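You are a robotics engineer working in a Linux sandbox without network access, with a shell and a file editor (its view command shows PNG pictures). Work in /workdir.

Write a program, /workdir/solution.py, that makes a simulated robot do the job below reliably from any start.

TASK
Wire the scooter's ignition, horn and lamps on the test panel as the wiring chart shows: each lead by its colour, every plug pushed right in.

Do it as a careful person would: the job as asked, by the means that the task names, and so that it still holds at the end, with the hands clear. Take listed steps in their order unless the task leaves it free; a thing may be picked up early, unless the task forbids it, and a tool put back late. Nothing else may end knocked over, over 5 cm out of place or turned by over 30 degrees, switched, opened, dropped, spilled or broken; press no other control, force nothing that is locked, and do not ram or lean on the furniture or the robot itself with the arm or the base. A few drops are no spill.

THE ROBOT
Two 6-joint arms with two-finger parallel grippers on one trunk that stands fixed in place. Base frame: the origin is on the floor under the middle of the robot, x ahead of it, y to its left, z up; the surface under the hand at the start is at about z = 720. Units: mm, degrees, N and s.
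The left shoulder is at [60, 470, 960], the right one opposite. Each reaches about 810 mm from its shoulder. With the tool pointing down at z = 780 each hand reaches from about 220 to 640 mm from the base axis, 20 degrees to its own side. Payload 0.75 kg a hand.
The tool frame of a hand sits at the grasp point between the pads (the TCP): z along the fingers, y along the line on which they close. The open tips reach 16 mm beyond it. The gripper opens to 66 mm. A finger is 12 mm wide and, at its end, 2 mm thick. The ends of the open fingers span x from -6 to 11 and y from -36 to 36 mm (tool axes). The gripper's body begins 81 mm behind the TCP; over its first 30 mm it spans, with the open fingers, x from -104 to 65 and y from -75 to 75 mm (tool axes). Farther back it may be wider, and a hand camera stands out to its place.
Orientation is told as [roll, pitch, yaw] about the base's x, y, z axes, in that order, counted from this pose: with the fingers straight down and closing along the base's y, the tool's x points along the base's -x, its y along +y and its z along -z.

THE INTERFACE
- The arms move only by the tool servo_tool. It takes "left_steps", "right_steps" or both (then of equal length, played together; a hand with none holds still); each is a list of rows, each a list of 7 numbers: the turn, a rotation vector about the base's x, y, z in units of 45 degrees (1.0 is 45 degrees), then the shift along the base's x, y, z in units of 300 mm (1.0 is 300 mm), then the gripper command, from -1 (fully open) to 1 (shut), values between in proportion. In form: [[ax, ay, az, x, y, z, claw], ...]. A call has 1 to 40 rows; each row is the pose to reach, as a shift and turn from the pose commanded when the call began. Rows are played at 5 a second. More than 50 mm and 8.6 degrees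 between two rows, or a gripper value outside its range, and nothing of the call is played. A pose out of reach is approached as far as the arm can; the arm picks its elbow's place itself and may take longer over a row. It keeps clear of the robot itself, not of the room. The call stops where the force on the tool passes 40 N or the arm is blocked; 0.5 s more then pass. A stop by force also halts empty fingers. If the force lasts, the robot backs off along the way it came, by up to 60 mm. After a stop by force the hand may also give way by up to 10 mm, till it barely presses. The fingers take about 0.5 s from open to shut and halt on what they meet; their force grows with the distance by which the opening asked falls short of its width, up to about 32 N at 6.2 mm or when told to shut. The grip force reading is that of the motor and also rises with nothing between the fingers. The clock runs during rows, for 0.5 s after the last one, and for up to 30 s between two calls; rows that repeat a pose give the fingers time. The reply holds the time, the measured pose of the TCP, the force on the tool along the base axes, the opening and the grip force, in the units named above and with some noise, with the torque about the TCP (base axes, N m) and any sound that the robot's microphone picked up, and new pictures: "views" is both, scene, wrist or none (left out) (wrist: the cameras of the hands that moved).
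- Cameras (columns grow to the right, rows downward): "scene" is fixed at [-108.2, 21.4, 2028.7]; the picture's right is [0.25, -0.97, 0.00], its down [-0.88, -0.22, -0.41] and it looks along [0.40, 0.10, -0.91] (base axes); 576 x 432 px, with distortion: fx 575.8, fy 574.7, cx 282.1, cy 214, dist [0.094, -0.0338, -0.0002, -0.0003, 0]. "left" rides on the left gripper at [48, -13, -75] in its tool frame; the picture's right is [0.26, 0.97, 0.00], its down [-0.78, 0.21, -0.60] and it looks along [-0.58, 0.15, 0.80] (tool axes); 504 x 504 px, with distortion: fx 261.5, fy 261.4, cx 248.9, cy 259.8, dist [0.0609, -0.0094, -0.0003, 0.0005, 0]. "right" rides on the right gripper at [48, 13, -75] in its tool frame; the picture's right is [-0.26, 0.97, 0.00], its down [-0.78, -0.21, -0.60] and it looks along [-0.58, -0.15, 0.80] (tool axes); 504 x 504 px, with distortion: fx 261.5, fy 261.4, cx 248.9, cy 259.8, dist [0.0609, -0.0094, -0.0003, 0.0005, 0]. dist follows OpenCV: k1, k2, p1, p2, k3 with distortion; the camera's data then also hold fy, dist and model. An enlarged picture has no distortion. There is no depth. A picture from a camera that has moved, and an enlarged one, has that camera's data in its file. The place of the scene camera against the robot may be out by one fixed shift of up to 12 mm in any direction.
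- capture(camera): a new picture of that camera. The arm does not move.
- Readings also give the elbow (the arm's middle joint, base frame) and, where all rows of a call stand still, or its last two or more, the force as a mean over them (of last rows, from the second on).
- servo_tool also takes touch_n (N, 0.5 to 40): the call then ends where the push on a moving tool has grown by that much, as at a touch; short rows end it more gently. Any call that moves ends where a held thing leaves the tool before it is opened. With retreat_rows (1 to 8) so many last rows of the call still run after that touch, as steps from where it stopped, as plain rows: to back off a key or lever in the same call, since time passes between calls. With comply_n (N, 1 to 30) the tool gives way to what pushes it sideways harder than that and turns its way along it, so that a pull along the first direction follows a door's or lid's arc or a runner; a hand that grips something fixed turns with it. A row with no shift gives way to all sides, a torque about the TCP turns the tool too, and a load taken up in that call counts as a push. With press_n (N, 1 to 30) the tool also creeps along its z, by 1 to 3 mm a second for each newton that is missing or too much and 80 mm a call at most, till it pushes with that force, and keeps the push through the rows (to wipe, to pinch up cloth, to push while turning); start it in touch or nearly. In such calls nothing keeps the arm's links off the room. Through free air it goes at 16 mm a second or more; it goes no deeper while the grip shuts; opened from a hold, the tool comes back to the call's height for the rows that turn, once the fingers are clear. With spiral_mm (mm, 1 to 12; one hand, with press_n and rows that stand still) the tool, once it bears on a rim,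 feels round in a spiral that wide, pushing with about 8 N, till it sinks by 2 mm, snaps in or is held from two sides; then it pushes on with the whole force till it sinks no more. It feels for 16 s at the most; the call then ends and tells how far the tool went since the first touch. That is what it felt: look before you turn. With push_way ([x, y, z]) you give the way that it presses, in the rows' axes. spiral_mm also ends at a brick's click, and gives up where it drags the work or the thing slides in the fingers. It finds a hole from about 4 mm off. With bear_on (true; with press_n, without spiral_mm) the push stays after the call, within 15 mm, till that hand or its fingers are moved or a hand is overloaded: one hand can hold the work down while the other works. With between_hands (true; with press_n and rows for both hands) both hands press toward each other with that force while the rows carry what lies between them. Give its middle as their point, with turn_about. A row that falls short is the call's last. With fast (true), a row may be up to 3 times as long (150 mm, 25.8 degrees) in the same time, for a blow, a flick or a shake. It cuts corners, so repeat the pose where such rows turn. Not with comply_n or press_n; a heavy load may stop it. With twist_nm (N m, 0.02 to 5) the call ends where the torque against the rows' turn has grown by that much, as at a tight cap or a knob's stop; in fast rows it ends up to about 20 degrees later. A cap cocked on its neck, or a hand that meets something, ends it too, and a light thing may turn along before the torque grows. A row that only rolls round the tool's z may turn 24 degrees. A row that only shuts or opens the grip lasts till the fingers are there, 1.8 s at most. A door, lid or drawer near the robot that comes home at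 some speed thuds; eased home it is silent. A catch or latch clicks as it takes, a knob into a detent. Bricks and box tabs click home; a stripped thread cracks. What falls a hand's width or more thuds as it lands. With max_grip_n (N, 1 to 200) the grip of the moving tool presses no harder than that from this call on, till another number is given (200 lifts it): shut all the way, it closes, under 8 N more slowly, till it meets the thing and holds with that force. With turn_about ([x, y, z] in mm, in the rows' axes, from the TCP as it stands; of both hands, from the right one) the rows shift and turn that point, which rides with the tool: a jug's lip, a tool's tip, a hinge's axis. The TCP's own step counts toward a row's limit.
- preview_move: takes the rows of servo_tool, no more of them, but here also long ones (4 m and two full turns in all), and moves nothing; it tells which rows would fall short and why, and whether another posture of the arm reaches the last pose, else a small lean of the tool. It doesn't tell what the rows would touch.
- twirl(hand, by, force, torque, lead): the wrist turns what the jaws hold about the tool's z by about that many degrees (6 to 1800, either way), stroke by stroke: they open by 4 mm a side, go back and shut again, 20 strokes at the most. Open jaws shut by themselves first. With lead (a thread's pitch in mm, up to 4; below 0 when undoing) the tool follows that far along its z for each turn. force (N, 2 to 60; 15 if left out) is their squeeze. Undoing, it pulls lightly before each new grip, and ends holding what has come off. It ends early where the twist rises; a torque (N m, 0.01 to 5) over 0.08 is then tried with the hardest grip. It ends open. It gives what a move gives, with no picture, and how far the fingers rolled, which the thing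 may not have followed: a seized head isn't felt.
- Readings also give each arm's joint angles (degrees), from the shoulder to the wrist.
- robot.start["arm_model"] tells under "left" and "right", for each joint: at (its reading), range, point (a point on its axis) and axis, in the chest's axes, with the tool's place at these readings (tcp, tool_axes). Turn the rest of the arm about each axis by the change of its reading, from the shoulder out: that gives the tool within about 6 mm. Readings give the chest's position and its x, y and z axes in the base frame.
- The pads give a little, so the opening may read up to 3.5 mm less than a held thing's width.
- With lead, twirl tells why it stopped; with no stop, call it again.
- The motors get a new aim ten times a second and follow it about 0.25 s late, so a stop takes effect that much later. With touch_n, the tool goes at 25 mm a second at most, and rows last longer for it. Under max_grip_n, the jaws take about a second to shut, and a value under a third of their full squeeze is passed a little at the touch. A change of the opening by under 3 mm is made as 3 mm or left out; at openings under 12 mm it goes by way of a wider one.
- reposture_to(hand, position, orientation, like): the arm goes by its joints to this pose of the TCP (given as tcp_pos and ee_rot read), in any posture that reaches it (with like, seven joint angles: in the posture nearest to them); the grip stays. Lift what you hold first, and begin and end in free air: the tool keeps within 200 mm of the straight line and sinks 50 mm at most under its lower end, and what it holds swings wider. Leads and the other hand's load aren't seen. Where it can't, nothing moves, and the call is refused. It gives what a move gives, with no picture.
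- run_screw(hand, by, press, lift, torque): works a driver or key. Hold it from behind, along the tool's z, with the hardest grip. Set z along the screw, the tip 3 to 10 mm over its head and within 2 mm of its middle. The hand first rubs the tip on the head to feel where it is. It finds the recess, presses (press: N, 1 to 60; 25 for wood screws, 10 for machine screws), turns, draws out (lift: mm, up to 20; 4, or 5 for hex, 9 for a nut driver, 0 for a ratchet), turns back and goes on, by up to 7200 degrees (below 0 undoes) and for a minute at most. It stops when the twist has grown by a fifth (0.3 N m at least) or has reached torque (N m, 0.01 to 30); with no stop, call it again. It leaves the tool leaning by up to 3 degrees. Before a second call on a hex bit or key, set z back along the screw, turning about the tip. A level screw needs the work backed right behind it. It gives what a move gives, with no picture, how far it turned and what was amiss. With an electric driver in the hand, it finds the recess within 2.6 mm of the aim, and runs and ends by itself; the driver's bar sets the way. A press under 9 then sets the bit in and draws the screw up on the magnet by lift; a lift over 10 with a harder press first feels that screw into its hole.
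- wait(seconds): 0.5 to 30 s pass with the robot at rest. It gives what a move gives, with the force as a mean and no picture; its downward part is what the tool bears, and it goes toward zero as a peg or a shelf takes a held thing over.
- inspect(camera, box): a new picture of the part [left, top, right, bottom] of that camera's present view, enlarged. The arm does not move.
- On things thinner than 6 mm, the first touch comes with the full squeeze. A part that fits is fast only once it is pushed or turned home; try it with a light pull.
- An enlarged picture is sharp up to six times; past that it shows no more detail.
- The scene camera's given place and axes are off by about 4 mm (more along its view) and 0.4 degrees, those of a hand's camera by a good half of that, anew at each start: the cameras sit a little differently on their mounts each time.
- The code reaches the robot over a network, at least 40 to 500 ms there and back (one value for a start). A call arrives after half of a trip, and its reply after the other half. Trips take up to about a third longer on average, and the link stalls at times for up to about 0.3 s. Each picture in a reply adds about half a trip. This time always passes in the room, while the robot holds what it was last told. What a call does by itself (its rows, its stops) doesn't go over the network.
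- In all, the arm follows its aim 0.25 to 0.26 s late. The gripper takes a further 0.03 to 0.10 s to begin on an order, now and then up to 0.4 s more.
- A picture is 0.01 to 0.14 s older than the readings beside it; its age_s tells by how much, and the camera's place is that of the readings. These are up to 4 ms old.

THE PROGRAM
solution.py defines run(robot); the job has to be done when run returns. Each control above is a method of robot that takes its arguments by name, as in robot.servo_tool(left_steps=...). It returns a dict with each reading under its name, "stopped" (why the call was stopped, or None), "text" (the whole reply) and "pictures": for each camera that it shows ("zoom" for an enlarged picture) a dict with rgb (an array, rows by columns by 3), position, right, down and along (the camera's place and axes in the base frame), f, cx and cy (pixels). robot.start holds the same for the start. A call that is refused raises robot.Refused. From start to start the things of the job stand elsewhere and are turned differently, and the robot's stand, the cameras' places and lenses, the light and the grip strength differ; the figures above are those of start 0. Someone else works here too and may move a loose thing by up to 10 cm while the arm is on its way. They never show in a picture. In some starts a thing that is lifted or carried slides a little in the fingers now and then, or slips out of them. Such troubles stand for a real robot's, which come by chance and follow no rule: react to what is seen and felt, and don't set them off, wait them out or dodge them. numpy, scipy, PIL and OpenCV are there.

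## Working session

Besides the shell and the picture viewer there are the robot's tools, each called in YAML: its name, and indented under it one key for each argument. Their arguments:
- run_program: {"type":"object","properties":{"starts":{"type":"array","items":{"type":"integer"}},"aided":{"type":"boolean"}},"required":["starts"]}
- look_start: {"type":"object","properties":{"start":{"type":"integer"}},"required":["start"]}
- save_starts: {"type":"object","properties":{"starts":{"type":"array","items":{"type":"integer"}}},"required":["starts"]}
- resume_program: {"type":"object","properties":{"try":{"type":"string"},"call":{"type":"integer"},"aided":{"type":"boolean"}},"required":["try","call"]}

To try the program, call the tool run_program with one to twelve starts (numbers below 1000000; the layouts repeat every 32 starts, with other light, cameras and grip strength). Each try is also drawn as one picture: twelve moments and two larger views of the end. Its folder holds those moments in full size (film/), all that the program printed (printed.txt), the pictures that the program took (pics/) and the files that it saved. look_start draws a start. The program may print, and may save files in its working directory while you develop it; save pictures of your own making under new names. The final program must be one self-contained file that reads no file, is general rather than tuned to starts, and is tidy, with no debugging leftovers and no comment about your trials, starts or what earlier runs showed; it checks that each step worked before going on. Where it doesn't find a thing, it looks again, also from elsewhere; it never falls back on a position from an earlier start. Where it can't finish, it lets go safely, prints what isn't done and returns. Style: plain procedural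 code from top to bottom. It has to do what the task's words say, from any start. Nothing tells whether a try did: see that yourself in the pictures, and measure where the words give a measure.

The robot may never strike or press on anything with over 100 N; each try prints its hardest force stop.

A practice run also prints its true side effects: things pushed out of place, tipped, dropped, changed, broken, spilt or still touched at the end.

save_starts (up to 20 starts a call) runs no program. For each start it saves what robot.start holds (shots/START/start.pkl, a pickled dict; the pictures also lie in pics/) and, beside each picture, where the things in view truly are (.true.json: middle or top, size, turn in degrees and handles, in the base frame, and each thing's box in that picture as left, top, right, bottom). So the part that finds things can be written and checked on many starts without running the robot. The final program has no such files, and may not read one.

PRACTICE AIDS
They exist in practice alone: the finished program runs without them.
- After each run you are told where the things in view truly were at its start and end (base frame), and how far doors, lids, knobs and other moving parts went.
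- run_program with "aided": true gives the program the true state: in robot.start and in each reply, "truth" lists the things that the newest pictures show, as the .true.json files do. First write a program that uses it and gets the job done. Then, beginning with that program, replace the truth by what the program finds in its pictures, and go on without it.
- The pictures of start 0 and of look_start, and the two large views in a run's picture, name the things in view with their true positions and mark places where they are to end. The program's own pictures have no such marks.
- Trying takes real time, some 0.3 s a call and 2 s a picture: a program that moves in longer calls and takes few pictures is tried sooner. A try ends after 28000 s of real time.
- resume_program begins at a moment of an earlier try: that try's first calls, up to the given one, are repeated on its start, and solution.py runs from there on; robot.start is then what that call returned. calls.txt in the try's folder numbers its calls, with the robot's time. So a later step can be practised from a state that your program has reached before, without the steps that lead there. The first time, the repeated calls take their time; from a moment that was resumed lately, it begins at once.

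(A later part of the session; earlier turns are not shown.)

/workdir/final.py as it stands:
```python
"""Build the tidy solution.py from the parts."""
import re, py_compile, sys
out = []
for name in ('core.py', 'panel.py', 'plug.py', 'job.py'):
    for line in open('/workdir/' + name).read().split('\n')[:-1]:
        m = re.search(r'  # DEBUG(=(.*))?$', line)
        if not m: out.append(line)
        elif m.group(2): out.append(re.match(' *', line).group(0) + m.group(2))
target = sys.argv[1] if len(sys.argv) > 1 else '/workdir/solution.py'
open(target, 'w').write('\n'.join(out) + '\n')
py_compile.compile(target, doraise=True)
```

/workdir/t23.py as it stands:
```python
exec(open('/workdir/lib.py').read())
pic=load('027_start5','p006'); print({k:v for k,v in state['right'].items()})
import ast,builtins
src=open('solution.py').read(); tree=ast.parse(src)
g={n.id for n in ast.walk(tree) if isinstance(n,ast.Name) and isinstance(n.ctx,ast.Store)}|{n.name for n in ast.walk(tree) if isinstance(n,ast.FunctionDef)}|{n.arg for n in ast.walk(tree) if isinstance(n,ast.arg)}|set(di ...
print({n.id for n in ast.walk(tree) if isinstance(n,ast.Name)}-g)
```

```bash
cd /workdir; cat t21.py; sed -n 270,700p tmp/final.py
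```

```text
import sys,re
exec(open('/workdir/lib.py').read())
ims=[]
for run in sys.argv[2:]:
    ns=[m.group(1) for m in re.finditer(r' scene (p\d\d\d)', open(f'/workdir/runs/{run}/printed.txt').read())]
    for i in eval(sys.argv[1]):
        pic=load(run,ns[i]); im=bright(pic['rgb'],0.6); h,w=im.shape[:2]
        ims.append(cv2.resize(im,(640,480),interpolation=cv2.INTER_CUBIC))
sheet(ims,3)
# Socket: x, y and the type size of the word printed in front of it.
SOCKETS = {
    'MAGNETO IGN': (1, 162, 11.6), 'MAGNETO LIGHT': (1, 122, 11.35), 'COIL IGN': (1, 62, 11.6),
    'COIL STOP': (1, 22, 10.05), 'HORN HORN': (1, -50, 9.2), 'HEADLAMP HEAD': (1, -140, 9.7),
    'SWITCH IN': (-67, 115, 12.65), 'SWITCH STOP': (-67, 75, 10.05), 'SWITCH HORN': (-67, 35, 9.2),
    'SWITCH HEAD': (-67, -5, 9.7), 'SWITCH TAIL': (-67, -45, 12.7), 'TAIL LAMP TAIL': (-67, -115, 12.7)}
CAPTIONS = {
    'MAGNETO': (-28, 141.9, 11.35), 'COIL': (-28, 42, 14.1), 'HORN': (-28, -50, 11.35),
    'HEADLAMP': (-28, -140, 11.7), 'SWITCH': (-95, 35, 12.7), 'TAIL LAMP': (-95, -135, 14.1)}
PLATE_HALF, PLATE_Z, BOARD_Z, SOCKET_HEIGHT = (105, 195), -20.0, -36.0, 768.0

# Letter: advance and pen strokes, in hundredths of the type size.
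GLYPHS = {
    'A': (72, "11 6 33 63 39 63 61 6, 22 23 50 23"),
    'C': (72, "62 51 53 61 39 64 19 56 12 35 19 13 39 5 54 9 63 19"),
    'D': (72, "14 6 14 63 38 63 56 54 61 35 56 15 38 6 14 6"),
    'E': (67, "56 63 14 63 14 6 57 6, 14 35 53 35"),
    'G': (78, "64 52 54 62 39 64 19 56 12 35 19 13 39 5 54 7 65 13 65 31 46 31"),
    'H': (72, "14 6 14 63, 58 6 58 63, 14 35 58 35"),
    'I': (28, "14 6 14 63"),
    'L': (61, "14 63 14 6 52 6"),
    'M': (83, "13 6 13 63 21 63 42 6 62 63 70 63 70 6"),
    'N': (72, "13 6 13 63 17 63 55 6 59 6 59 63"),
    'O': (78, "39 5 19 13 12 35 19 56 39 64 59 56 66 35 59 13 39 5"),
    'P': (67, "14 6 14 63 42 63 56 55 56 38 42 30 14 30"),
    'R': (72, "14 6 14 63 45 63 59 56 59 40 45 32 14 32, 42 32 59 6"),
    'S': (67, "54 54 45 63 33 64 20 62 13 51 20 40 46 32 56 20 48 8 33 5 19 8 11 17"),
    'T': (61, "7 63 54 63, 30 63 30 6"),
    'W': (94, "9 63 26 6 47 63 68 6 85 63"),
    ' ': (28, "")}


def lettering(word, x, y, size):
    lines, pen = [], 0
    for before, letter in zip(' ' + word, word):
        pen -= {'TA': 7, 'TO': 2}.get(before + letter, 0)
        advance, strokes = GLYPHS[letter]
        lines += [np.array(s.split(), float).reshape(-1, 2) + [pen, 0] for s in strokes.split(',') if s]
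        pen += advance
    return [np.c_[x - 0.07 + (s[:, 1] - 34.5) * size / 100, y - (s[:, 0] - pen / 2) * size / 100] for s in lines]


def draw_mark(centre, half, lines, width):
    n = np.round((np.array(half) + 4) * 12).astype(int)
    ink = np.zeros(2 * n + 1, np.uint8)
    points = [np.round(((s - centre[:2]) * 12 + n)[:, ::-1] * 16).astype(np.int32) for s in lines]
    cv2.polylines(ink, points, False, 255, round(width * 12), cv2.LINE_AA, 4)
    return dict(centre=np.array(centre, float), half=np.array(half), ink=ink.astype(np.float32))


def draw_marks():
    """The socket rings and pieces of the printed words: the landmarks by which a camera finds its place."""
    angles = np.radians(np.arange(0, 361, 15))
    ring = 2.55 * np.c_[np.cos(angles), np.sin(angles)]
    marks = [draw_mark((x, y, 0), (5, 5), [ring + [x, y]], 0.85) for x, y, _ in SOCKETS.values()]
    words = [(name.split()[-1], x - 14, y, size, 0) for name, (x, y, size) in SOCKETS.items()]
    for word, x, y, size, z in words + [(name, *place, PLATE_Z) for name, place in CAPTIONS.items()]:
        lines = lettering(word, x, y, size)
        across = np.vstack(lines)[:, 1]
        cuts = np.linspace(across.min() - 2.5, across.max() + 2.5, max(1, round((np.ptp(across) + 5) / 17)) + 1)
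        marks += [draw_mark((x, (a + b) / 2, z), (0.345 * size + 1, (b - a) / 2), lines, 0.13 * size) for a, b in zip(cuts, cuts[1:])]
    return marks


# ---------------------------------------------------------------- pictures

def camera_frame(pic):
    u, _, vt = np.linalg.svd(np.array([pic['right'], pic['down'], pic['along']], float).T)
    return frame(u @ vt, pic['position'])


def pixels(pic, points, T=None):
    T = pic['T'] if T is None else T
    c = (np.asarray(points, float) - T[:3, 3]) @ T[:3, :3]
    return c[..., :2] / np.maximum(c[..., 2:], 1.0) * pic['f'] + [pic['cx'], pic['cy']]


def flatten(pic, image, centre, half, k, T=None):
    """A level patch as if seen from straight above, k pixels to the mm; rows run along x, columns along y."""
    n = np.round(np.array(half) * k).astype(int)
    K = np.array([[pic['f'], 0, pic['cx']], [0, pic['f'], pic['cy']], [0, 0, 1]])
    plane = np.array([[0, 1 / k, centre[0] - n[0] / k], [1 / k, 0, centre[1] - n[1] / k], [0, 0, centre[2]], [0, 0, 1]])
    H = K @ inv(pic['T'] if T is None else T)[:3] @ plane
    patch = cv2.warpPerspective(image, H, (2 * n[1] + 1, 2 * n[0] + 1), flags=cv2.INTER_LINEAR | cv2.WARP_INVERSE_MAP)
    patch[H[2, 0] * np.arange(2 * n[1] + 1) + H[2, 1] * np.arange(2 * n[0] + 1)[:, None] + H[2, 2] < 1] = 0
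    return patch


def peak(score):
    """Offset of the best match from the middle of a score map, and its score."""
    i, j = np.unravel_index(np.argmax(score), score.shape)
    if not (0 < i < score.shape[0] - 1 and 0 < j < score.shape[1] - 1):
        return np.zeros(2), 0.0
    s = score[i - 1:i + 2, j - 1:j + 2].astype(float)
    mixed = (s[2, 2] + s[0, 0] - s[0, 2] - s[2, 0]) / 4
    curve = np.array([[s[0, 1] + s[2, 1] - 2 * s[1, 1], mixed], [mixed, s[1, 0] + s[1, 2] - 2 * s[1, 1]]])
    step = -np.linalg.pinv(curve) @ [(s[2, 1] - s[0, 1]) / 2, (s[1, 2] - s[1, 0]) / 2]
    return np.array([i, j]) + step.clip(-1, 1) - np.array(score.shape) // 2, s[1, 1]


def match_mark(pic, grey, T, mark, reach, k):
    """Scores of a landmark at all places within reach of where it is expected; None if it cannot be in view."""
    uv = pixels(pic, mark['centre'] + np.array([[0, 0, 0], [1, 0, 0], [0, 1, 0]]), T)
    J = (uv[1:] - uv[0]).T
    scale = np.linalg.svd(J, compute_uv=False)
    margin = (reach - 5) * scale[0]
    if (mark['centre'] - T[:3, 3]) @ T[:3, 2] < 30 or scale[1] < 0.45:
        return None
    if np.any(uv[0] < -margin) or np.any(uv[0] > np.array(grey.shape[::-1]) + margin):
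        return None
    blur = inv(J.T @ J) + np.eye(2) * (0.5 if reach > 8 else 0.15) ** 2
    grid = np.stack(np.mgrid[-3 * k:3 * k + 1, -3 * k:3 * k + 1], -1) / k
    kernel = np.exp(-0.5 * np.einsum('abi,ij,abj->ab', grid, inv(blur), grid))
    skip, middle, n = 12 // k, np.array(mark['ink'].shape) // 2, np.round(mark['half'] * k).astype(int)
    ink = cv2.GaussianBlur(mark['ink'], (0, 0), 4 / k)[middle[0] % skip::skip, middle[1] % skip::skip]
    low, high = middle // skip - n, middle // skip + n + 1
    template = cv2.filter2D(ink, -1, kernel)[low[0]:high[0], low[1]:high[1]]
    patch = flatten(pic, grey, mark['centre'], (n + round(reach * k)) / k, k, T)
    return np.nan_to_num(cv2.matchTemplate(patch, template, cv2.TM_CCOEFF_NORMED)).clip(-1, 1)


def sight_marks(pic, grey, T, reach):
    """Landmarks found in a picture: their places on the panel, and their pixels."""
    k = 2 if reach > 8 else 3 if reach > 3 else 6
    maps = [(mark['centre'], match_mark(pic, grey, T, mark, reach, k)) for mark in state['marks']]
    maps = [(centre, score) for centre, score in maps if score is not None]
    shift = np.zeros(2)
    if reach > 8 and maps:
        votes = sum(cv2.dilate((score - 0.5).clip(0) ** 2, np.ones((13, 13))) for _, score in maps)
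        i, j = np.unravel_index(np.argmax(cv2.GaussianBlur(votes, (0, 0), 2)), votes.shape)
        maps = [(centre, np.pad(score, 14)[i:i + 29, j:j + 29]) for centre, score in maps]
        shift = (np.array([i, j]) - np.array(votes.shape) // 2) / k
    found = [(centre, *peak(score)) for centre, score in maps]
    found = [(centre, centre + np.r_[shift + offset / k, 0]) for centre, offset, best in found if best > (0.6 if reach > 3 else 0.75)]
    found = np.reshape(found, (-1, 2, 3))
    return found[:, 0], pixels(pic, found[:, 1], T)


def locate(pic, spread, reach):
    """Fit the camera's pose to the landmarks. Gives the pose, the root of its weight and the count of landmarks that agree."""
    grey = pic['rgb'].astype(np.float32).mean(2)
    prior = np.linalg.cholesky(inv(spread)).T
    v = np.zeros(6)
    for r in [reach] + [r for r in (7, 3, 1.5) if r < reach]:
        places, uv = sight_marks(pic, grey, pic['T'] @ nudge(v), r)
        if len(places) < 2:
            return None, None, 0
        noise = np.hypot(0.25, 0.08 * pic['f'] / norm(places - pic['T'][:3, 3], axis=1))[:, None]

        def misses(v):
            return ((pixels(pic, places, pic['T'] @ nudge(v)) - uv) / noise).ravel()

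        for tolerance in np.repeat([40, 12, 4] if r >= 3 else [4, 2.5], 3):
            distance = norm(misses(v).reshape(-1, 2), axis=1)
            weight = np.repeat(1 / np.sqrt(1 + (distance / tolerance) ** 4), 2)
            A = jacobian(misses, v, [0.01] * 6) * weight[:, None]
            v = v - np.linalg.lstsq(np.vstack([A, prior]), np.r_[weight * misses(v), prior @ v], rcond=None)[0]
    u, s, vt = np.linalg.svd(A, full_matrices=False)
    pull = -u.T @ (weight * misses(v))
    return pic['T'] @ nudge(v), (s[:, None] * vt, pull), int((distance < 3).sum())


def look(hand, box=(0, 0, 504, 504), need=3):
    """Take a picture with a hand's camera, and correct the calibration by the landmarks in it."""
    pic = dict(state['robot'].inspect(camera=hand, box=[int(b) for b in box])['pictures']['zoom'], hand=hand)
    arm = state[hand]
    q = arm['q'] = inverse(hand, camera_frame(pic) @ inv(arm['mount']))
    rest = np.arange(len(state['x']))[arm_part(hand)][REST]
    fade = np.ones(len(state['x']))
    fade[rest] = min(nearness(hand, q), 0.98)
    state['x'], state['P'] = state['x'] * fade, state['P'] * np.outer(fade, fade)
    state['P'][rest, rest] += (1 - fade[rest] ** 2) * ARM_SPREAD[REST] ** 2
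    state['P'][:6, :6] += np.diag([0, 0, 0.02, 0.15, 0.15, 0]) ** 2
    arm['seen_at'] = q

    def camera(x):
        return true_tool(hand, q, x) @ tool_camera(hand, x)

    pic['T'] = camera(state['x'])
    A = jacobian(lambda x: twist(inv(pic['T']) @ camera(x)), state['x'], [0.01] * len(state['x']))
    spread = A @ state['P'] @ A.T
    doubt = np.sqrt(np.trace(spread[:3, :3])) * np.radians(1) * (pic['T'][2, 3] + 100) + np.sqrt(np.trace(spread[3:, 3:]))
    reach = float(np.clip(2 * doubt + 3, 6, 70))
    T, weight, pic['marks'] = locate(pic, spread * 4, reach)
    if pic['marks'] >= (need if reach < 15 else 6 if reach < 35 else 10):
        calibrate(hand, lambda x: weight[0] @ twist(inv(T) @ camera(x)) - weight[1])
        pic['T'] = camera(state['x'])
    else:
        pic['marks'] = 0
    return pic


def panel_from_afar():
    """The rough place of the blue-grey panel in the scene camera's picture, in the base frame."""
    pic = state['robot'].inspect(camera='scene', box=[0, 0, 576, 432])['pictures']['zoom']
    rgb = cv2.GaussianBlur(pic['rgb'].astype(np.float32), (0, 0), 1)
    blue = np.clip((rgb[..., 2] + rgb[..., 1] - 2 * rgb[..., 0]) / (rgb.sum(2) + 60), -0.1, 0.1)
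    centre, k = np.array([500, 0, SOCKET_HEIGHT + PLATE_Z]), 0.25
    plan = flatten(pic, blue, centre, (500, 700), k, camera_frame(pic))
    grid = np.stack(np.mgrid[-40:41, -62:63], -1) / k
    best = (-1, None)
    for yaw in range(-20, 21, 4):
        inside = np.all(np.abs(grid @ turn([0, 0, yaw])[:2, :2]) < PLATE_HALF, -1)
        offset, score = peak(cv2.matchTemplate(plan, inside.astype(np.float32), cv2.TM_CCOEFF_NORMED))
        if score > best[0]:
            best = score, np.r_[0, 0, yaw, centre[:2] + offset / k, SOCKET_HEIGHT]
    return best[1]


# ---------------------------------------------------------------- outlines

def sample(image, uv):
    uv = uv.astype(np.float32).reshape(len(uv), -1, 2)
    return cv2.remap(image, uv, None, cv2.INTER_LINEAR)


def spaced(lines):
    """Points along lines given as (start, end, count), and the lines' directions there."""
    return np.array([(a + (b - a) * s, unit(b - a)) for a, b, n in lines for s in (np.arange(n) + 0.7) / (n + 0.4)]).transpose(1, 0, 2)


def find_edges(pic, points, ways, reach):
    """The strongest edges within reach mm of the given edge points: pixels, normals, strengths and pixels to the mm."""
    uv = pixels(pic, points)
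    along = pixels(pic, points + ways) - uv
    along /= norm(along, axis=1)[:, None] + 1e-9
    normal = along[:, ::-1] * [1, -1]
    scale = pic['f'] / norm(points.mean(0) - pic['T'][:3, 3])
    reach = max(reach * scale, 1.2)
    offsets = np.arange(-np.ceil(reach) - 3, np.ceil(reach) + 3.1, 0.5)
    across = uv[:, None] + normal[:, None] * offsets[:, None]
    image = np.sqrt(pic['rgb'].astype(np.float32))
    profile = np.mean([sample(image, across + along[:, None] * s * scale) for s in (-0.6, -0.3, 0, 0.3, 0.6)], 0)
    slope = norm(gaussian_filter1d(profile, 1.5, axis=1, order=1), axis=2)
    crest = (slope[:, 1:-1] >= slope[:, 2:]) & (slope[:, 1:-1] > slope[:, :-2])
    i = (np.sqrt(slope[:, 1:-1]) * crest * np.exp(-0.7 * (offsets[1:-1] / reach) ** 2)).argmax(1) + 1
    a, b, c = (slope[np.arange(len(i)), i + k] for k in (-1, 0, 1))
    shift = offsets[i] + np.clip(0.25 * (a - c) / (a - 2 * b + c - 1e-9), -0.5, 0.5)
    return uv + normal * shift[:, None], normal, b, scale


def fit_outline(pics, outline, P, spread, reaches):
    """Fit a thing's pose to its edges in the pictures. Gives the pose and the share of its edges that were met."""
    v, prior = np.zeros(6), 1 / np.array(spread, float)
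    for reach in reaches:
        pose, seen = P @ nudge(v), []
        for pic in pics:
            points, ways = outline(apply(inv(pose), pic['T'][:3, 3]))
            seen.append((pic, points, *find_edges(pic, apply(pose, points), ways @ pose[:3, :3].T, reach)))

        def misses(v):
            return np.concatenate([((pixels(pic, apply(P @ nudge(v), points)) - uv) * normal).sum(1) / np.hypot(0.3, 0.06 * scale)
                                   for pic, points, uv, normal, _, scale in seen])

        clear = np.clip(np.concatenate([s[4] for s in seen]) / 0.2 - 0.3, 0, 1)
        for tolerance in np.array([5, 3, 2]) * max(reach, 0.6):
            weight = clear / np.sqrt(1 + (misses(v) / tolerance) ** 4)
            A = np.vstack([jacobian(misses, v, [0.01] * 6) * weight[:, None], np.diag(prior)])
            v = v - np.linalg.lstsq(A, np.r_[weight * misses(v), prior * v], rcond=None)[0]
    return P @ nudge(v), float(np.mean(clear / (1 + (misses(v) / 1.6) ** 4)))


def finger_outline(eye):
    corners = np.array([[12.2, 47.2, -6], [8.9, 33.35, 16], [-1.4, 33.25, 16], [-9.3, 35.45, -6]])
    return spaced([(a * [1, s, 1], b * [1, s, 1], n) for s in (-1, 1) for a, b, n in zip(corners, corners[1:], (8, 5, 8))])


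def find_fingers(hand, pics):
    """Correct the camera's place on the hand by the open fingertips, which stay dark in all the pictures."""
    dark = np.max([cv2.GaussianBlur(pic['rgb'], (0, 0), 0.6).mean(2) for pic in pics], 0).clip(0, 100).astype(np.float32)
    pic = dict(pics[0], rgb=cv2.merge([dark] * 3), T=state[hand]['mount'])
    points, ways = finger_outline(None)
    outward = np.cross(ways, points - pic['T'][:3, 3]) * np.sign(points[:, 1:2])
    outward /= norm(outward, axis=1)[:, None]
    shifts = np.mgrid[-8:8.1:0.7, -8:8.1:0.7, -8:8.1:2].reshape(3, -1).T @ pic['T'][:3, :3].T
    outer, inner = (sample(dark, pixels(pic, shifts[:, None] + points + s * outward)) for s in (1, -1))
    start = frame(p=shifts[np.abs((outer - inner).mean(1)).argmax()])
    P, share = fit_outline([pic], finger_outline, start, [0.3] * 3 + [3] * 3, [1, 0.7, 0.5])
    if share > 0.5:
        tip = apply(inv(pic['T']) @ P, FINGERTIP)
        calibrate(hand, lambda x: (apply(inv(tool_camera(hand, x)), FINGERTIP) - tip) / [0.2, 0.2, 0.7])


# ---------------------------------------------------------------- plugs
# A plug's frame sits in the middle of its eight-sided body, z toward the pin, x out of one of the flats.

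RADIUS, BODY, PIN_TIP, TAIL = 6.5, 12.5, 26.5, 22.5
FINGERTIP = np.array([3.7, 0.0, 16.0])
HUES = {'red': (3, 10, 0.5), 'yellow': (52, 11, 0.6), 'green': (131, 25, 0.35), 'blue': (219, 13, 0.45), 'purple': (284, 25, 0.35)}
HOPS = [s * np.array(hop) for s in (-1, 1) for hop in [(0, 18, 0, 0, 0, 0), (0, 36, 0, 0, 0, 0), (0, 0, 0, 8, 0, 0), (0, 0, 0, 0, 0, 3.5), (0, 0, 0, 0, 0, 7)]]


def colour_map(rgb, colour):
    """How much each pixel looks like a lead of this colour, from 0 to 1."""
    hue, saturation, value = cv2.split(cv2.cvtColor(cv2.GaussianBlur(rgb, (0, 0), 0.7).astype(np.float32) / 255, cv2.COLOR_RGB2HSV))
    if colour == 'white':
        light = np.clip(np.percentile(value, 75), 0.36, 0.75)
        return np.clip((0.26 - saturation) / 0.08, 0, 1) * np.clip((value / light - 0.8) / 0.35, 0, 1)
    middle, width, least = HUES[colour]
    least = least - 0.15 * (value > 0.98)  # overexposure washes a colour out
    return (np.clip((width - np.abs(wrap(hue - middle))) / 4 + 0.5, 0, 1) * np.clip((saturation - least) / 0.15 + 0.5, 0, 1)
            * np.clip((value - 0.1) / 0.08, 0, 1))


def heading_of(v):
    return np.degrees(np.arctan2(v[1], v[0]))


def plug_frame(centre, axis, up=UP):
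    side = unit(np.cross(axis, up + np.array([1e-6, 2e-6, 0])))
    return frame(np.c_[np.cross(side, axis), side, axis], centre)


def lying_plug(x, y, z, heading):
    return plug_frame((x, y, z), zyz(heading, 90)[:, 2])


def plug_outline(eye):
    """The edges of a plug that are seen from this place in its frame."""
    flats = np.array([zyz(45 * i, 90)[:, 2] for i in range(8)])
    corners = RADIUS * (flats + np.roll(flats, -1, 0)) / (1 + np.sqrt(0.5))
    facing = flats @ eye - RADIUS > 0.08 * norm(eye)
    end = BODY * UP
    lines = [(corners[i] - end, corners[i] + end, 8) for i in range(8) if facing[i] or facing[i - 7]]
    lines += [(corners[i - 1] + s * end, corners[i] + s * end, 3) for i in range(8) for s in (-1, 1)
              if facing[i] or (s * eye[2] - BODY > 0.35 * norm(eye) and s > 0)]
    side = unit(np.cross(UP, eye))
    for s, length, wide, narrow in ((-1, TAIL - BODY, 4.4, 2.5), (1, PIN_TIP - BODY - 3, 1.5, 1.5)):
        hidden = max(0, BODY - s * eye[2]) / max(norm(eye[:2]), 1) * RADIUS / length
        if hidden < 0.6:
            for base, top in ((k * wide * side + s * end, k * narrow * side + s * (BODY + length) * UP) for k in (-1, 1)):
                lines.append((base + (top - base) * hidden, top, 3))
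            lines += [(PIN_TIP * UP - 0.3 * side, PIN_TIP * UP + 0.3 * side, 2)] * (s > 0)
    return spaced(lines or [(corners[i - 1] - end, corners[i] - end, 3) for i in range(8)])


def plug_likeness(pic, tint, centres, axes):
    """For many poses at once: how much of the plug's shape has the colour, less how much of its surroundings has."""
    inside = [(a, b, 0) for a in (-10, -5, 0, 5, 10) for b in (-5, 0, 5)] + [(-16, 2, 0), (-16, -2, 0), (-20, 0, 0), (-24, 0, 0)]
    outside = [(a, s * b, c) for s in (-1, 1) for a, b, c in
               [(-9, 9.5, 0), (-3, 9.5, 0), (3, 9.5, 0), (9, 9.5, 0), (-16, 6.5, -1), (-21, 5.5, -1), (15, 3.5, 1), (15, 5.5, 1)]]
    a, b, beyond = np.array(inside + outside, float).T[:, :, None]
    view = centres - pic['T'][:3, 3]
    view /= norm(view, axis=1)[:, None]
    side = np.cross(axes, view)
    side /= norm(side, axis=1)[:, None] + 1e-9
    cap = np.cross(view, side) * RADIUS * np.abs((axes * view).sum(1))[:, None]
    values = sample(tint, pixels(pic, centres[:, None] + a * axes[:, None] + b * side[:, None] + beyond * cap[:, None]))
    return values[:, :len(inside)].mean(1) - values[:, len(inside):].mean(1)


def match_plug(pic, colour, P, spread, sway):
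    """The pose near P whose shape fits the colour best, without sinking into the board or shrinking to an end-on view.
    spread: how far its middle may be off (3 x 3); sway: how far its direction may."""
    random = np.random.default_rng(0)
    tint = cv2.GaussianBlur(colour_map(pic['rgb'], colour), (0, 0), 0.8 * pic['f'] / norm(P[:3, 3] - pic['T'][:3, 3]))
    guesses = np.r_[P[:3, 3], P[:3, 2]] + np.c_[random.normal(size=(3000, 3)) @ spread, random.normal(size=(3000, 3)) * sway]
    for size in (1.5, 1.0, 0.6, 0.3, 0):
        guesses[:, 3:] /= norm(guesses[:, 3:], axis=1)[:, None]
        sunk = BOARD_Z + RADIUS + BODY * np.abs(guesses[:, 5]) - 4 - guesses[:, 2]
        end_on = np.abs(guesses[:, 3:] @ unit(P[:3, 3] - pic['T'][:3, 3]))
        scores = plug_likeness(pic, tint, guesses[:, :3], guesses[:, 3:]) - sunk.clip(0) / 25 - 0.45 * (end_on - 0.25).clip(0)
        best = guesses[np.argsort(-scores)[:40]]
        guesses = np.repeat(best, 25, 0) + random.normal(size=(1000, 6)) * size * [1, 1, 1, 0.08, 0.08, 0.08]
    middle = best[:8].mean(0)
    return plug_frame(middle[:3], unit(middle[3:]), P[:3, 0]), scores.max()


def best_fit(fits):
    return max(fits, key=lambda fit: fit[1])


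def fit_plug(pic, P, rounds=3):
    """Fit a plug's edges, starting at P and hopping on from the best fit so far. Gives the pose and the share of edges met."""
    spread = (10, 10, 15, 4, 4, 4)
    best = P, 0
    for hops in [[np.zeros(6)]] + [HOPS] * rounds:
        start = best[0] if best[1] > 0.55 else P
        facing = plug_frame(start[:3, 3], start[:3, 2], pic['T'][:3, 3] - start[:3, 3])
        fits = [fit_outline([pic], plug_outline, facing @ nudge(hop) @ nudge([0, 0, roll, 0, 0, 0]), spread, [2.2, 1.4, 0.8])
                for hop in hops for roll in (-15, 0, 15)]
        fits = [fit for fit in fits if abs(unit(fit[0][:3, 3] - pic['T'][:3, 3]) @ fit[0][:3, 2]) < 0.88]
        fits = [fit_outline([pic], plug_outline, pose, spread, [1.2, 0.7, 0.4]) for pose, _ in sorted(fits, key=lambda fit: -fit[1])[:3]]
        before, best = best[1], best_fit(fits + [best])
        if best[1] > 0.88 or best[1] < before + 0.01:
            break
    return best


def lookalikes(P, ray):
    """Poses that look much like P along a line of sight: nearer or farther, and tipped along that line."""
    across = unit(P[:3, 2] - ray * (P[:3, 2] @ ray))
    return [plug_frame(P[:3, 3] + depth * ray, unit(across + tip * ray)) for depth in (-28, -14, 0, 14) for tip in (-0.7, -0.25, 0.25, 0.7)]


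def search_fingers(pic, colour):
    """The likeliest poses of a plug anywhere between the fingers. The picture's pose and these are in the tool's frame."""
    scale = pic['f'] / norm(FINGERTIP - pic['T'][:3, 3])
    image = cv2.GaussianBlur(np.sqrt(pic['rgb'].astype(np.float32)), (0, 0), 0.35 * scale)
    slopes = [cv2.Sobel(image, -1, *order, scale=scale / 8) for order in ((1, 0), (0, 1))]
    tint = cv2.GaussianBlur(colour_map(pic['rgb'], colour), (0, 0), 0.8 * scale)
    shifts, found = lattice(np.arange(-7, 12, 2), [-0.7, 0, 0.7], np.arange(-22, 16, 0.8)), []
    for angle in range(15, 115, 6):
        P = frame(turn([0, angle, 0]), FINGERTIP)
        points, ways = plug_outline(apply(inv(P), pic['T'][:3, 3]))
        along = pixels(pic, apply(P, points + ways)) - pixels(pic, apply(P, points))
        length = norm(along, axis=1) / scale + 1e-9
        along /= scale * length[:, None]
        du, dv = (sample(slope, pixels(pic, apply(P, shifts[:, None] + points))) for slope in slopes)
        strength = norm(du * along[:, 1:] - dv * along[:, :1], axis=2)
        clear = strength / (strength + norm(du * along[:, :1] + dv * along[:, 1:], axis=2) + 0.4)
        centres = apply(P, shifts)
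        score = (clear - 0.25) @ length / 60 + 0.2 * plug_likeness(pic, tint, centres, np.tile(P[:3, 2], (len(shifts), 1)))
        found.append((score.max(), frame(P[:3, :3], centres[score.argmax()])))
    return [P for _, P in sorted(found, key=lambda fit: -fit[0])[:4]]


def spot_plugs(pic, colour):
    """Rough poses of whatever in the picture may be a plug of this colour, the likeliest first."""
    centre, half = np.array([-45, 0, PLATE_Z]), np.array([200, 480])
    plan = flatten(pic, colour_map(pic['rgb'], colour), centre, half, 1)
    blobs = cv2.GaussianBlur(plan, (0, 0), 4.5) - cv2.GaussianBlur(plan, (0, 0), 13)
    tops = np.argwhere((blobs > 0.2) & (blobs == cv2.dilate(blobs, np.ones((21, 21)))))
    found = []
    for top in sorted(tops, key=lambda top: -blobs[tuple(top)])[:10]:
        place = centre + np.r_[top - half, 0]
        ray = unit(place - pic['T'][:3, 3])
        found.append(match_plug(pic, colour, frame(p=place), 3 * np.eye(3) + 12 * np.outer(ray, ray), (10, 10, 3)))
    return [P for P, score in sorted(found, key=lambda fit: -fit[1]) if score > 0.5]
```

```bash
cd /workdir; python3 t21.py "[-1]" 046_start483 046_start489 046_start497 046_start504 046_start505 046_start507 046_start508 046_start511 046_start486 046_start490 046_start499 046_start503; for d in runs/046_*; do echo == $d $(grep RESULT $d/printed.txt | awk '{print $NF}' | tr '\n' ' '); done; grep -c "" runs/046_start483/printed.txt; ls runs/046_start483 runs/046_start483/film; cat dev.py
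```

```text
== runs/046_start483 -0.32 -0.47 -0.35 -0.74 -0.59 -0.25 -0.52 -0.72 -0.19 -0.58 -0.35 -0.06
== runs/046_start486 0.03 -0.47 -0.66 -0.44 -0.21 -0.07 -0.63 -0.58 -0.42 -0.37 -0.49 -0.26
== runs/046_start489 -0.24 -0.26 -0.53 -0.38 -0.20 -0.18 -0.27 -0.12 -0.32 -0.32 0.01 -0.15
== runs/046_start490 -0.26 -0.38 -0.19 -0.23 -0.64 -0.17 -0.51 -0.23 -0.25 -0.37 0.08 -0.47
== runs/046_start497 -0.40 -0.23 -0.57 -0.76 -0.55 -0.36 -0.17 -0.20 -0.26 0.08 -0.17 -0.20
== runs/046_start499 -0.26 -0.27 -0.52 -0.23 -0.10 -0.31 -0.32 -0.17 -0.07 -0.55 -0.01 0.06
== runs/046_start503 -0.58 -0.35 -0.06 -0.38 -0.23 -0.15 -0.30 -0.32 -0.15 -0.28 -0.22 -0.30
== runs/046_start504 -0.07 -0.53 -0.43 -0.14 -0.34 -0.17 -0.95 -0.40 -0.64 0.06 -0.66 -0.74
== runs/046_start505 -0.23 -0.18 -0.57 -0.51 -0.29 -0.17 -0.24 -0.51 -0.22 -0.17 -0.31 -0.74
== runs/046_start507 -0.18 -0.15 -0.47 -0.32 -0.18 -0.36 -0.21 0.08 -0.61 -0.22 0.07 -0.12
== runs/046_start508 -0.18 -0.32 -0.36 -0.04 -0.14 -0.18 -0.09 -0.27 -0.35 -0.04 -0.15 -0.61
== runs/046_start511 -0.53 -0.23 -0.14 -0.11 -0.29 -0.12 -0.12 -0.33 -0.31 -0.20 -0.05 -0.36
344
runs/046_start483:
COIL_IGN.pkl
COIL_STOP.pkl
HEADLAMP_HEAD.pkl
HORN_HORN.pkl
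MAGNETO_IGN.pkl
MAGNETO_LIGHT.pkl
SWITCH_HEAD.pkl
SWITCH_HORN.pkl
SWITCH_IN.pkl
SWITCH_STOP.pkl
SWITCH_TAIL.pkl
TAIL_LAMP_TAIL.pkl
calls.txt
film
film.png
learnt.pkl
p001.pkl
p002.pkl
p003.pkl
p004.pkl
p005.pkl
p006.pkl
p007.pkl
p008.pkl
p009.pkl
p010.pkl
p011.pkl
p012.pkl
p013.pkl
p014.pkl
p015.pkl
p016.pkl
p017.pkl
p018.pkl
p019.pkl
p020.pkl
p021.pkl
p022.pkl
p023.pkl
p024.pkl
p025.pkl
p026.pkl
p027.pkl
p028.pkl
p029.pkl
p030.pkl
p031.pkl
p032.pkl
p033.pkl
p034.pkl
p035.pkl
p036.pkl
p037.pkl
p038.pkl
p039.pkl
p040.pkl
p041.pkl
p042.pkl
p043.pkl
p044.pkl
p045.pkl
p046.pkl
p047.pkl
p048.pkl
p049.pkl
p050.pkl
p051.pkl
p052.pkl
p053.pkl
p054.pkl
p055.pkl
p056.pkl
p057.pkl
p058.pkl
p059.pkl
p060.pkl
p061.pkl
p062.pkl
p063.pkl
p064.pkl
p065.pkl
p066.pkl
p067.pkl
p068.pkl
p069.pkl
p070.pkl
p071.pkl
p072.pkl
p073.pkl
p074.pkl
p075.pkl
p076.pkl
p077.pkl
p078.pkl
p079.pkl
p080.pkl
p081.pkl
p082.pkl
p083.pkl
p084.pkl
p085.pkl
p086.pkl
p087.pkl
p088.pkl
p089.pkl
p090.pkl
p091.pkl
p092.pkl
p093.pkl
p094.pkl
p095.pkl
p096.pkl
p097.pkl
p098.pkl
p099.pkl
p100.pkl
p101.pkl
p102.pkl
p103.pkl
p104.pkl
p105.pkl
p106.pkl
p107.pkl
p108.pkl
p109.pkl
p110.pkl
p111.pkl
p112.pkl
p113.pkl
p114.pkl
p115.pkl
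p116.pkl
p117.pkl
p118.pkl
p119.pkl
p120.pkl
p121.pkl
p122.pkl
p123.pkl
p124.pkl
p125.pkl
p126.pkl
p127.pkl
p128.pkl
p129.pkl
p130.pkl
p131.pkl
p132.pkl
p133.pkl
p134.pkl
p135.pkl
p136.pkl
p137.pkl
p138.pkl
p139.pkl
p140.pkl
p141.pkl
p142.pkl
p143.pkl
p144.pkl
p145.pkl
p146.pkl
p147.pkl
p148.pkl
p149.pkl
p150.pkl
p151.pkl
p152.pkl
p153.pkl
p154.pkl
p155.pkl
p156.pkl
p157.pkl
p158.pkl
p159.pkl
p160.pkl
p161.pkl
p162.pkl
p163.pkl
p164.pkl
p165.pkl
p166.pkl
p167.pkl
p168.pkl
p169.pkl
p170.pkl
p171.pkl
p172.pkl
p173.pkl
pics
printed.txt
solution.py

runs/046_start483/film:
00_0s.png
01_40s.png
02_67s.png
03_115s.png
04_168s.png
05_213s.png
06_295s.png
07_372s.png
08_520s.png
09_720s.png
10_802s.png
11_921s.png


import pickle
np.set_printoptions(precision=2, suppress=True, linewidth=250)
count = [0]
def slim():
    return {k: v for k, v in state.items() if k not in ('robot', 'marks', 'reply')}
def fmt(v):
    if isinstance(v, (float, np.floating)): return '%.2f' % v
    if isinstance(v, (tuple, list)): return '(' + ', '.join(fmt(a) for a in v) + ')'
    if isinstance(v, np.ndarray): return '[' + ' '.join(('%.2f' if np.abs(v).max() < 1.01 else '%.1f') % a for a in v.ravel()) + ']'
    return str(v)
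def note(hand, what, *values, pic=None, plug=None):
    r = state['reply']; name = ''
    if pic is not None:
        count[0] += 1; name = 'p%03d' % count[0]
        small = dict(pic); small['png'] = cv2.imencode('.png', small.pop('rgb'))[1].tobytes()
        pickle.dump(dict(pic=small, state=slim(), plug=plug, what=what), open(name + '.pkl', 'wb'))
    print('%6.1f' % r['clock'], hand[0], what, name, *[fmt(v) for v in values], '|', *tool(hand)[:3, 3].round().astype(int), 'q', *state[hand]['q'].round().astype(int), 'g', state[hand]['gap'])
def dump(name='state'):
    pickle.dump(slim(), open(name + '.pkl', 'wb')); print('dumped', name, 'at', state['reply']['clock'])
def restore(robot, data):
    import base64, zlib
    state.update(pickle.loads(zlib.decompress(base64.b64decode(data)))); state['robot'] = robot; state.setdefault('snaps', 0); state.setdefault('rests', {}); state.setdefault('short', {s: 0 for s in state['seated']}); state['prices'] = {}; state['marks'] = draw_marks(); take_readings(robot.start)
def scene(centre, half=200):
    pic = state['robot'].inspect(camera='scene', box=[0, 0, 576, 432])['pictures']['zoom'] if 'scenecam' not in state else state['scenecam']
    pic = state['scenecam'] = {k: v for k, v in pic.items() if k != 'rgb'}
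    c = apply(nudge(state['x'][:6]), centre)
    u, v = pixels(pic, c, camera_frame(pic)); w = min(half * pic['f'] / norm(c - pic['position']), 288)
    u = np.clip(u, w, 576 - w); v = np.clip(v, .75 * w, 432 - .75 * w)
    note('left', 'scene', pic=state['robot'].inspect(camera='scene', box=[int(u - w), int(v - .75 * w), int(u + w), int(v + .75 * w)])['pictures']['zoom'])
_connect = connect
def connect(colour, socket):
    ok = _connect(colour, socket)
    print('RESULT', colour, socket, ok, fmt(state['short'].get(socket))); scene((-20, 0, 30), 300); dump(socket.replace(' ', '_'))
    return ok
```

View /workdir/tmp/m.png

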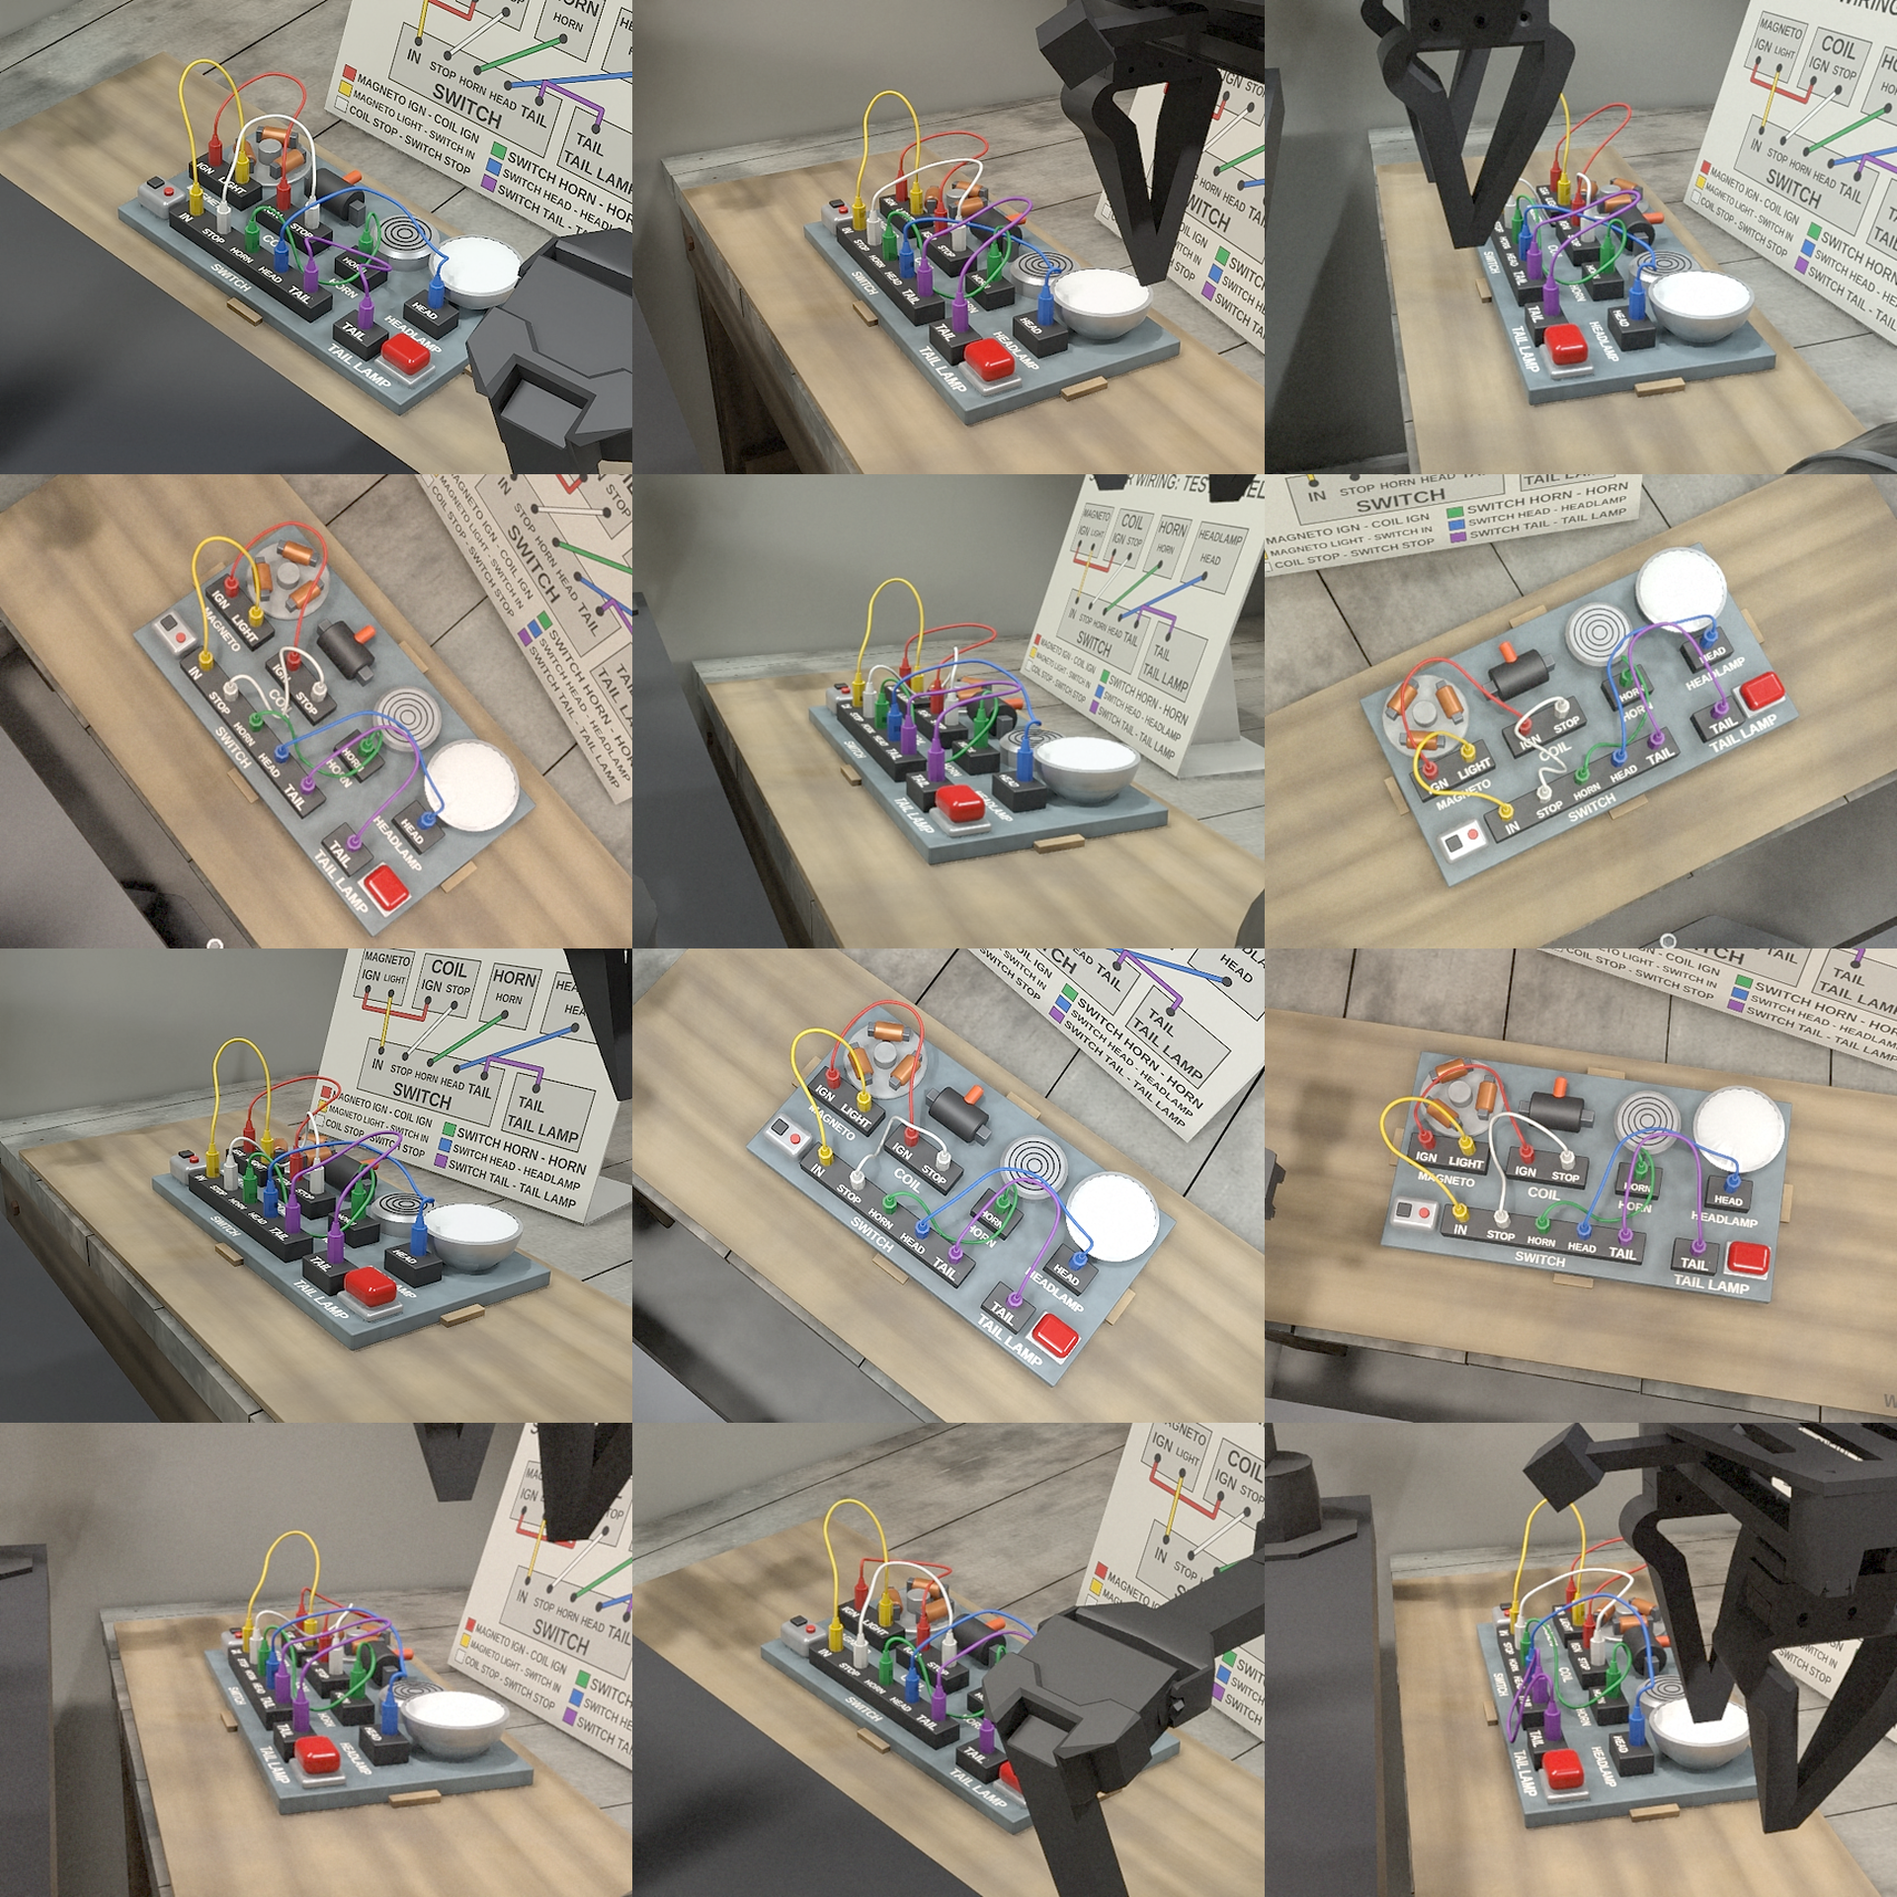

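```bash
cd /workdir; python3 final.py; python3 t23.py | tail -1; grep -nE "note\(|dump\(|DEBUG|pickle|open\(|truth|scene\(" solution.py; cp solution.py final_v1.py; python3 -c "
import random
random.seed(7)
print([32*random.randrange(30,31000)+l for l in (0,1,2,4,5,7,8,11,12,13,14,15)])
print([32*random.randrange(30,31000)+l for l in (16,18,20,21,22,26,29,30,3,27,23,17)])"
```

```text
{'reason', 'np', 'gaussian_filter1d', 'Rotation', 'cv2'}
[340512, 159137, 414946, 683492, 51589, 76903, 862120, 562859, 99660, 384397, 612046, 61775]
[954864, 533042, 226100, 40277, 91094, 455674, 439453, 74238, 253315, 96091, 578775, 446097]
```

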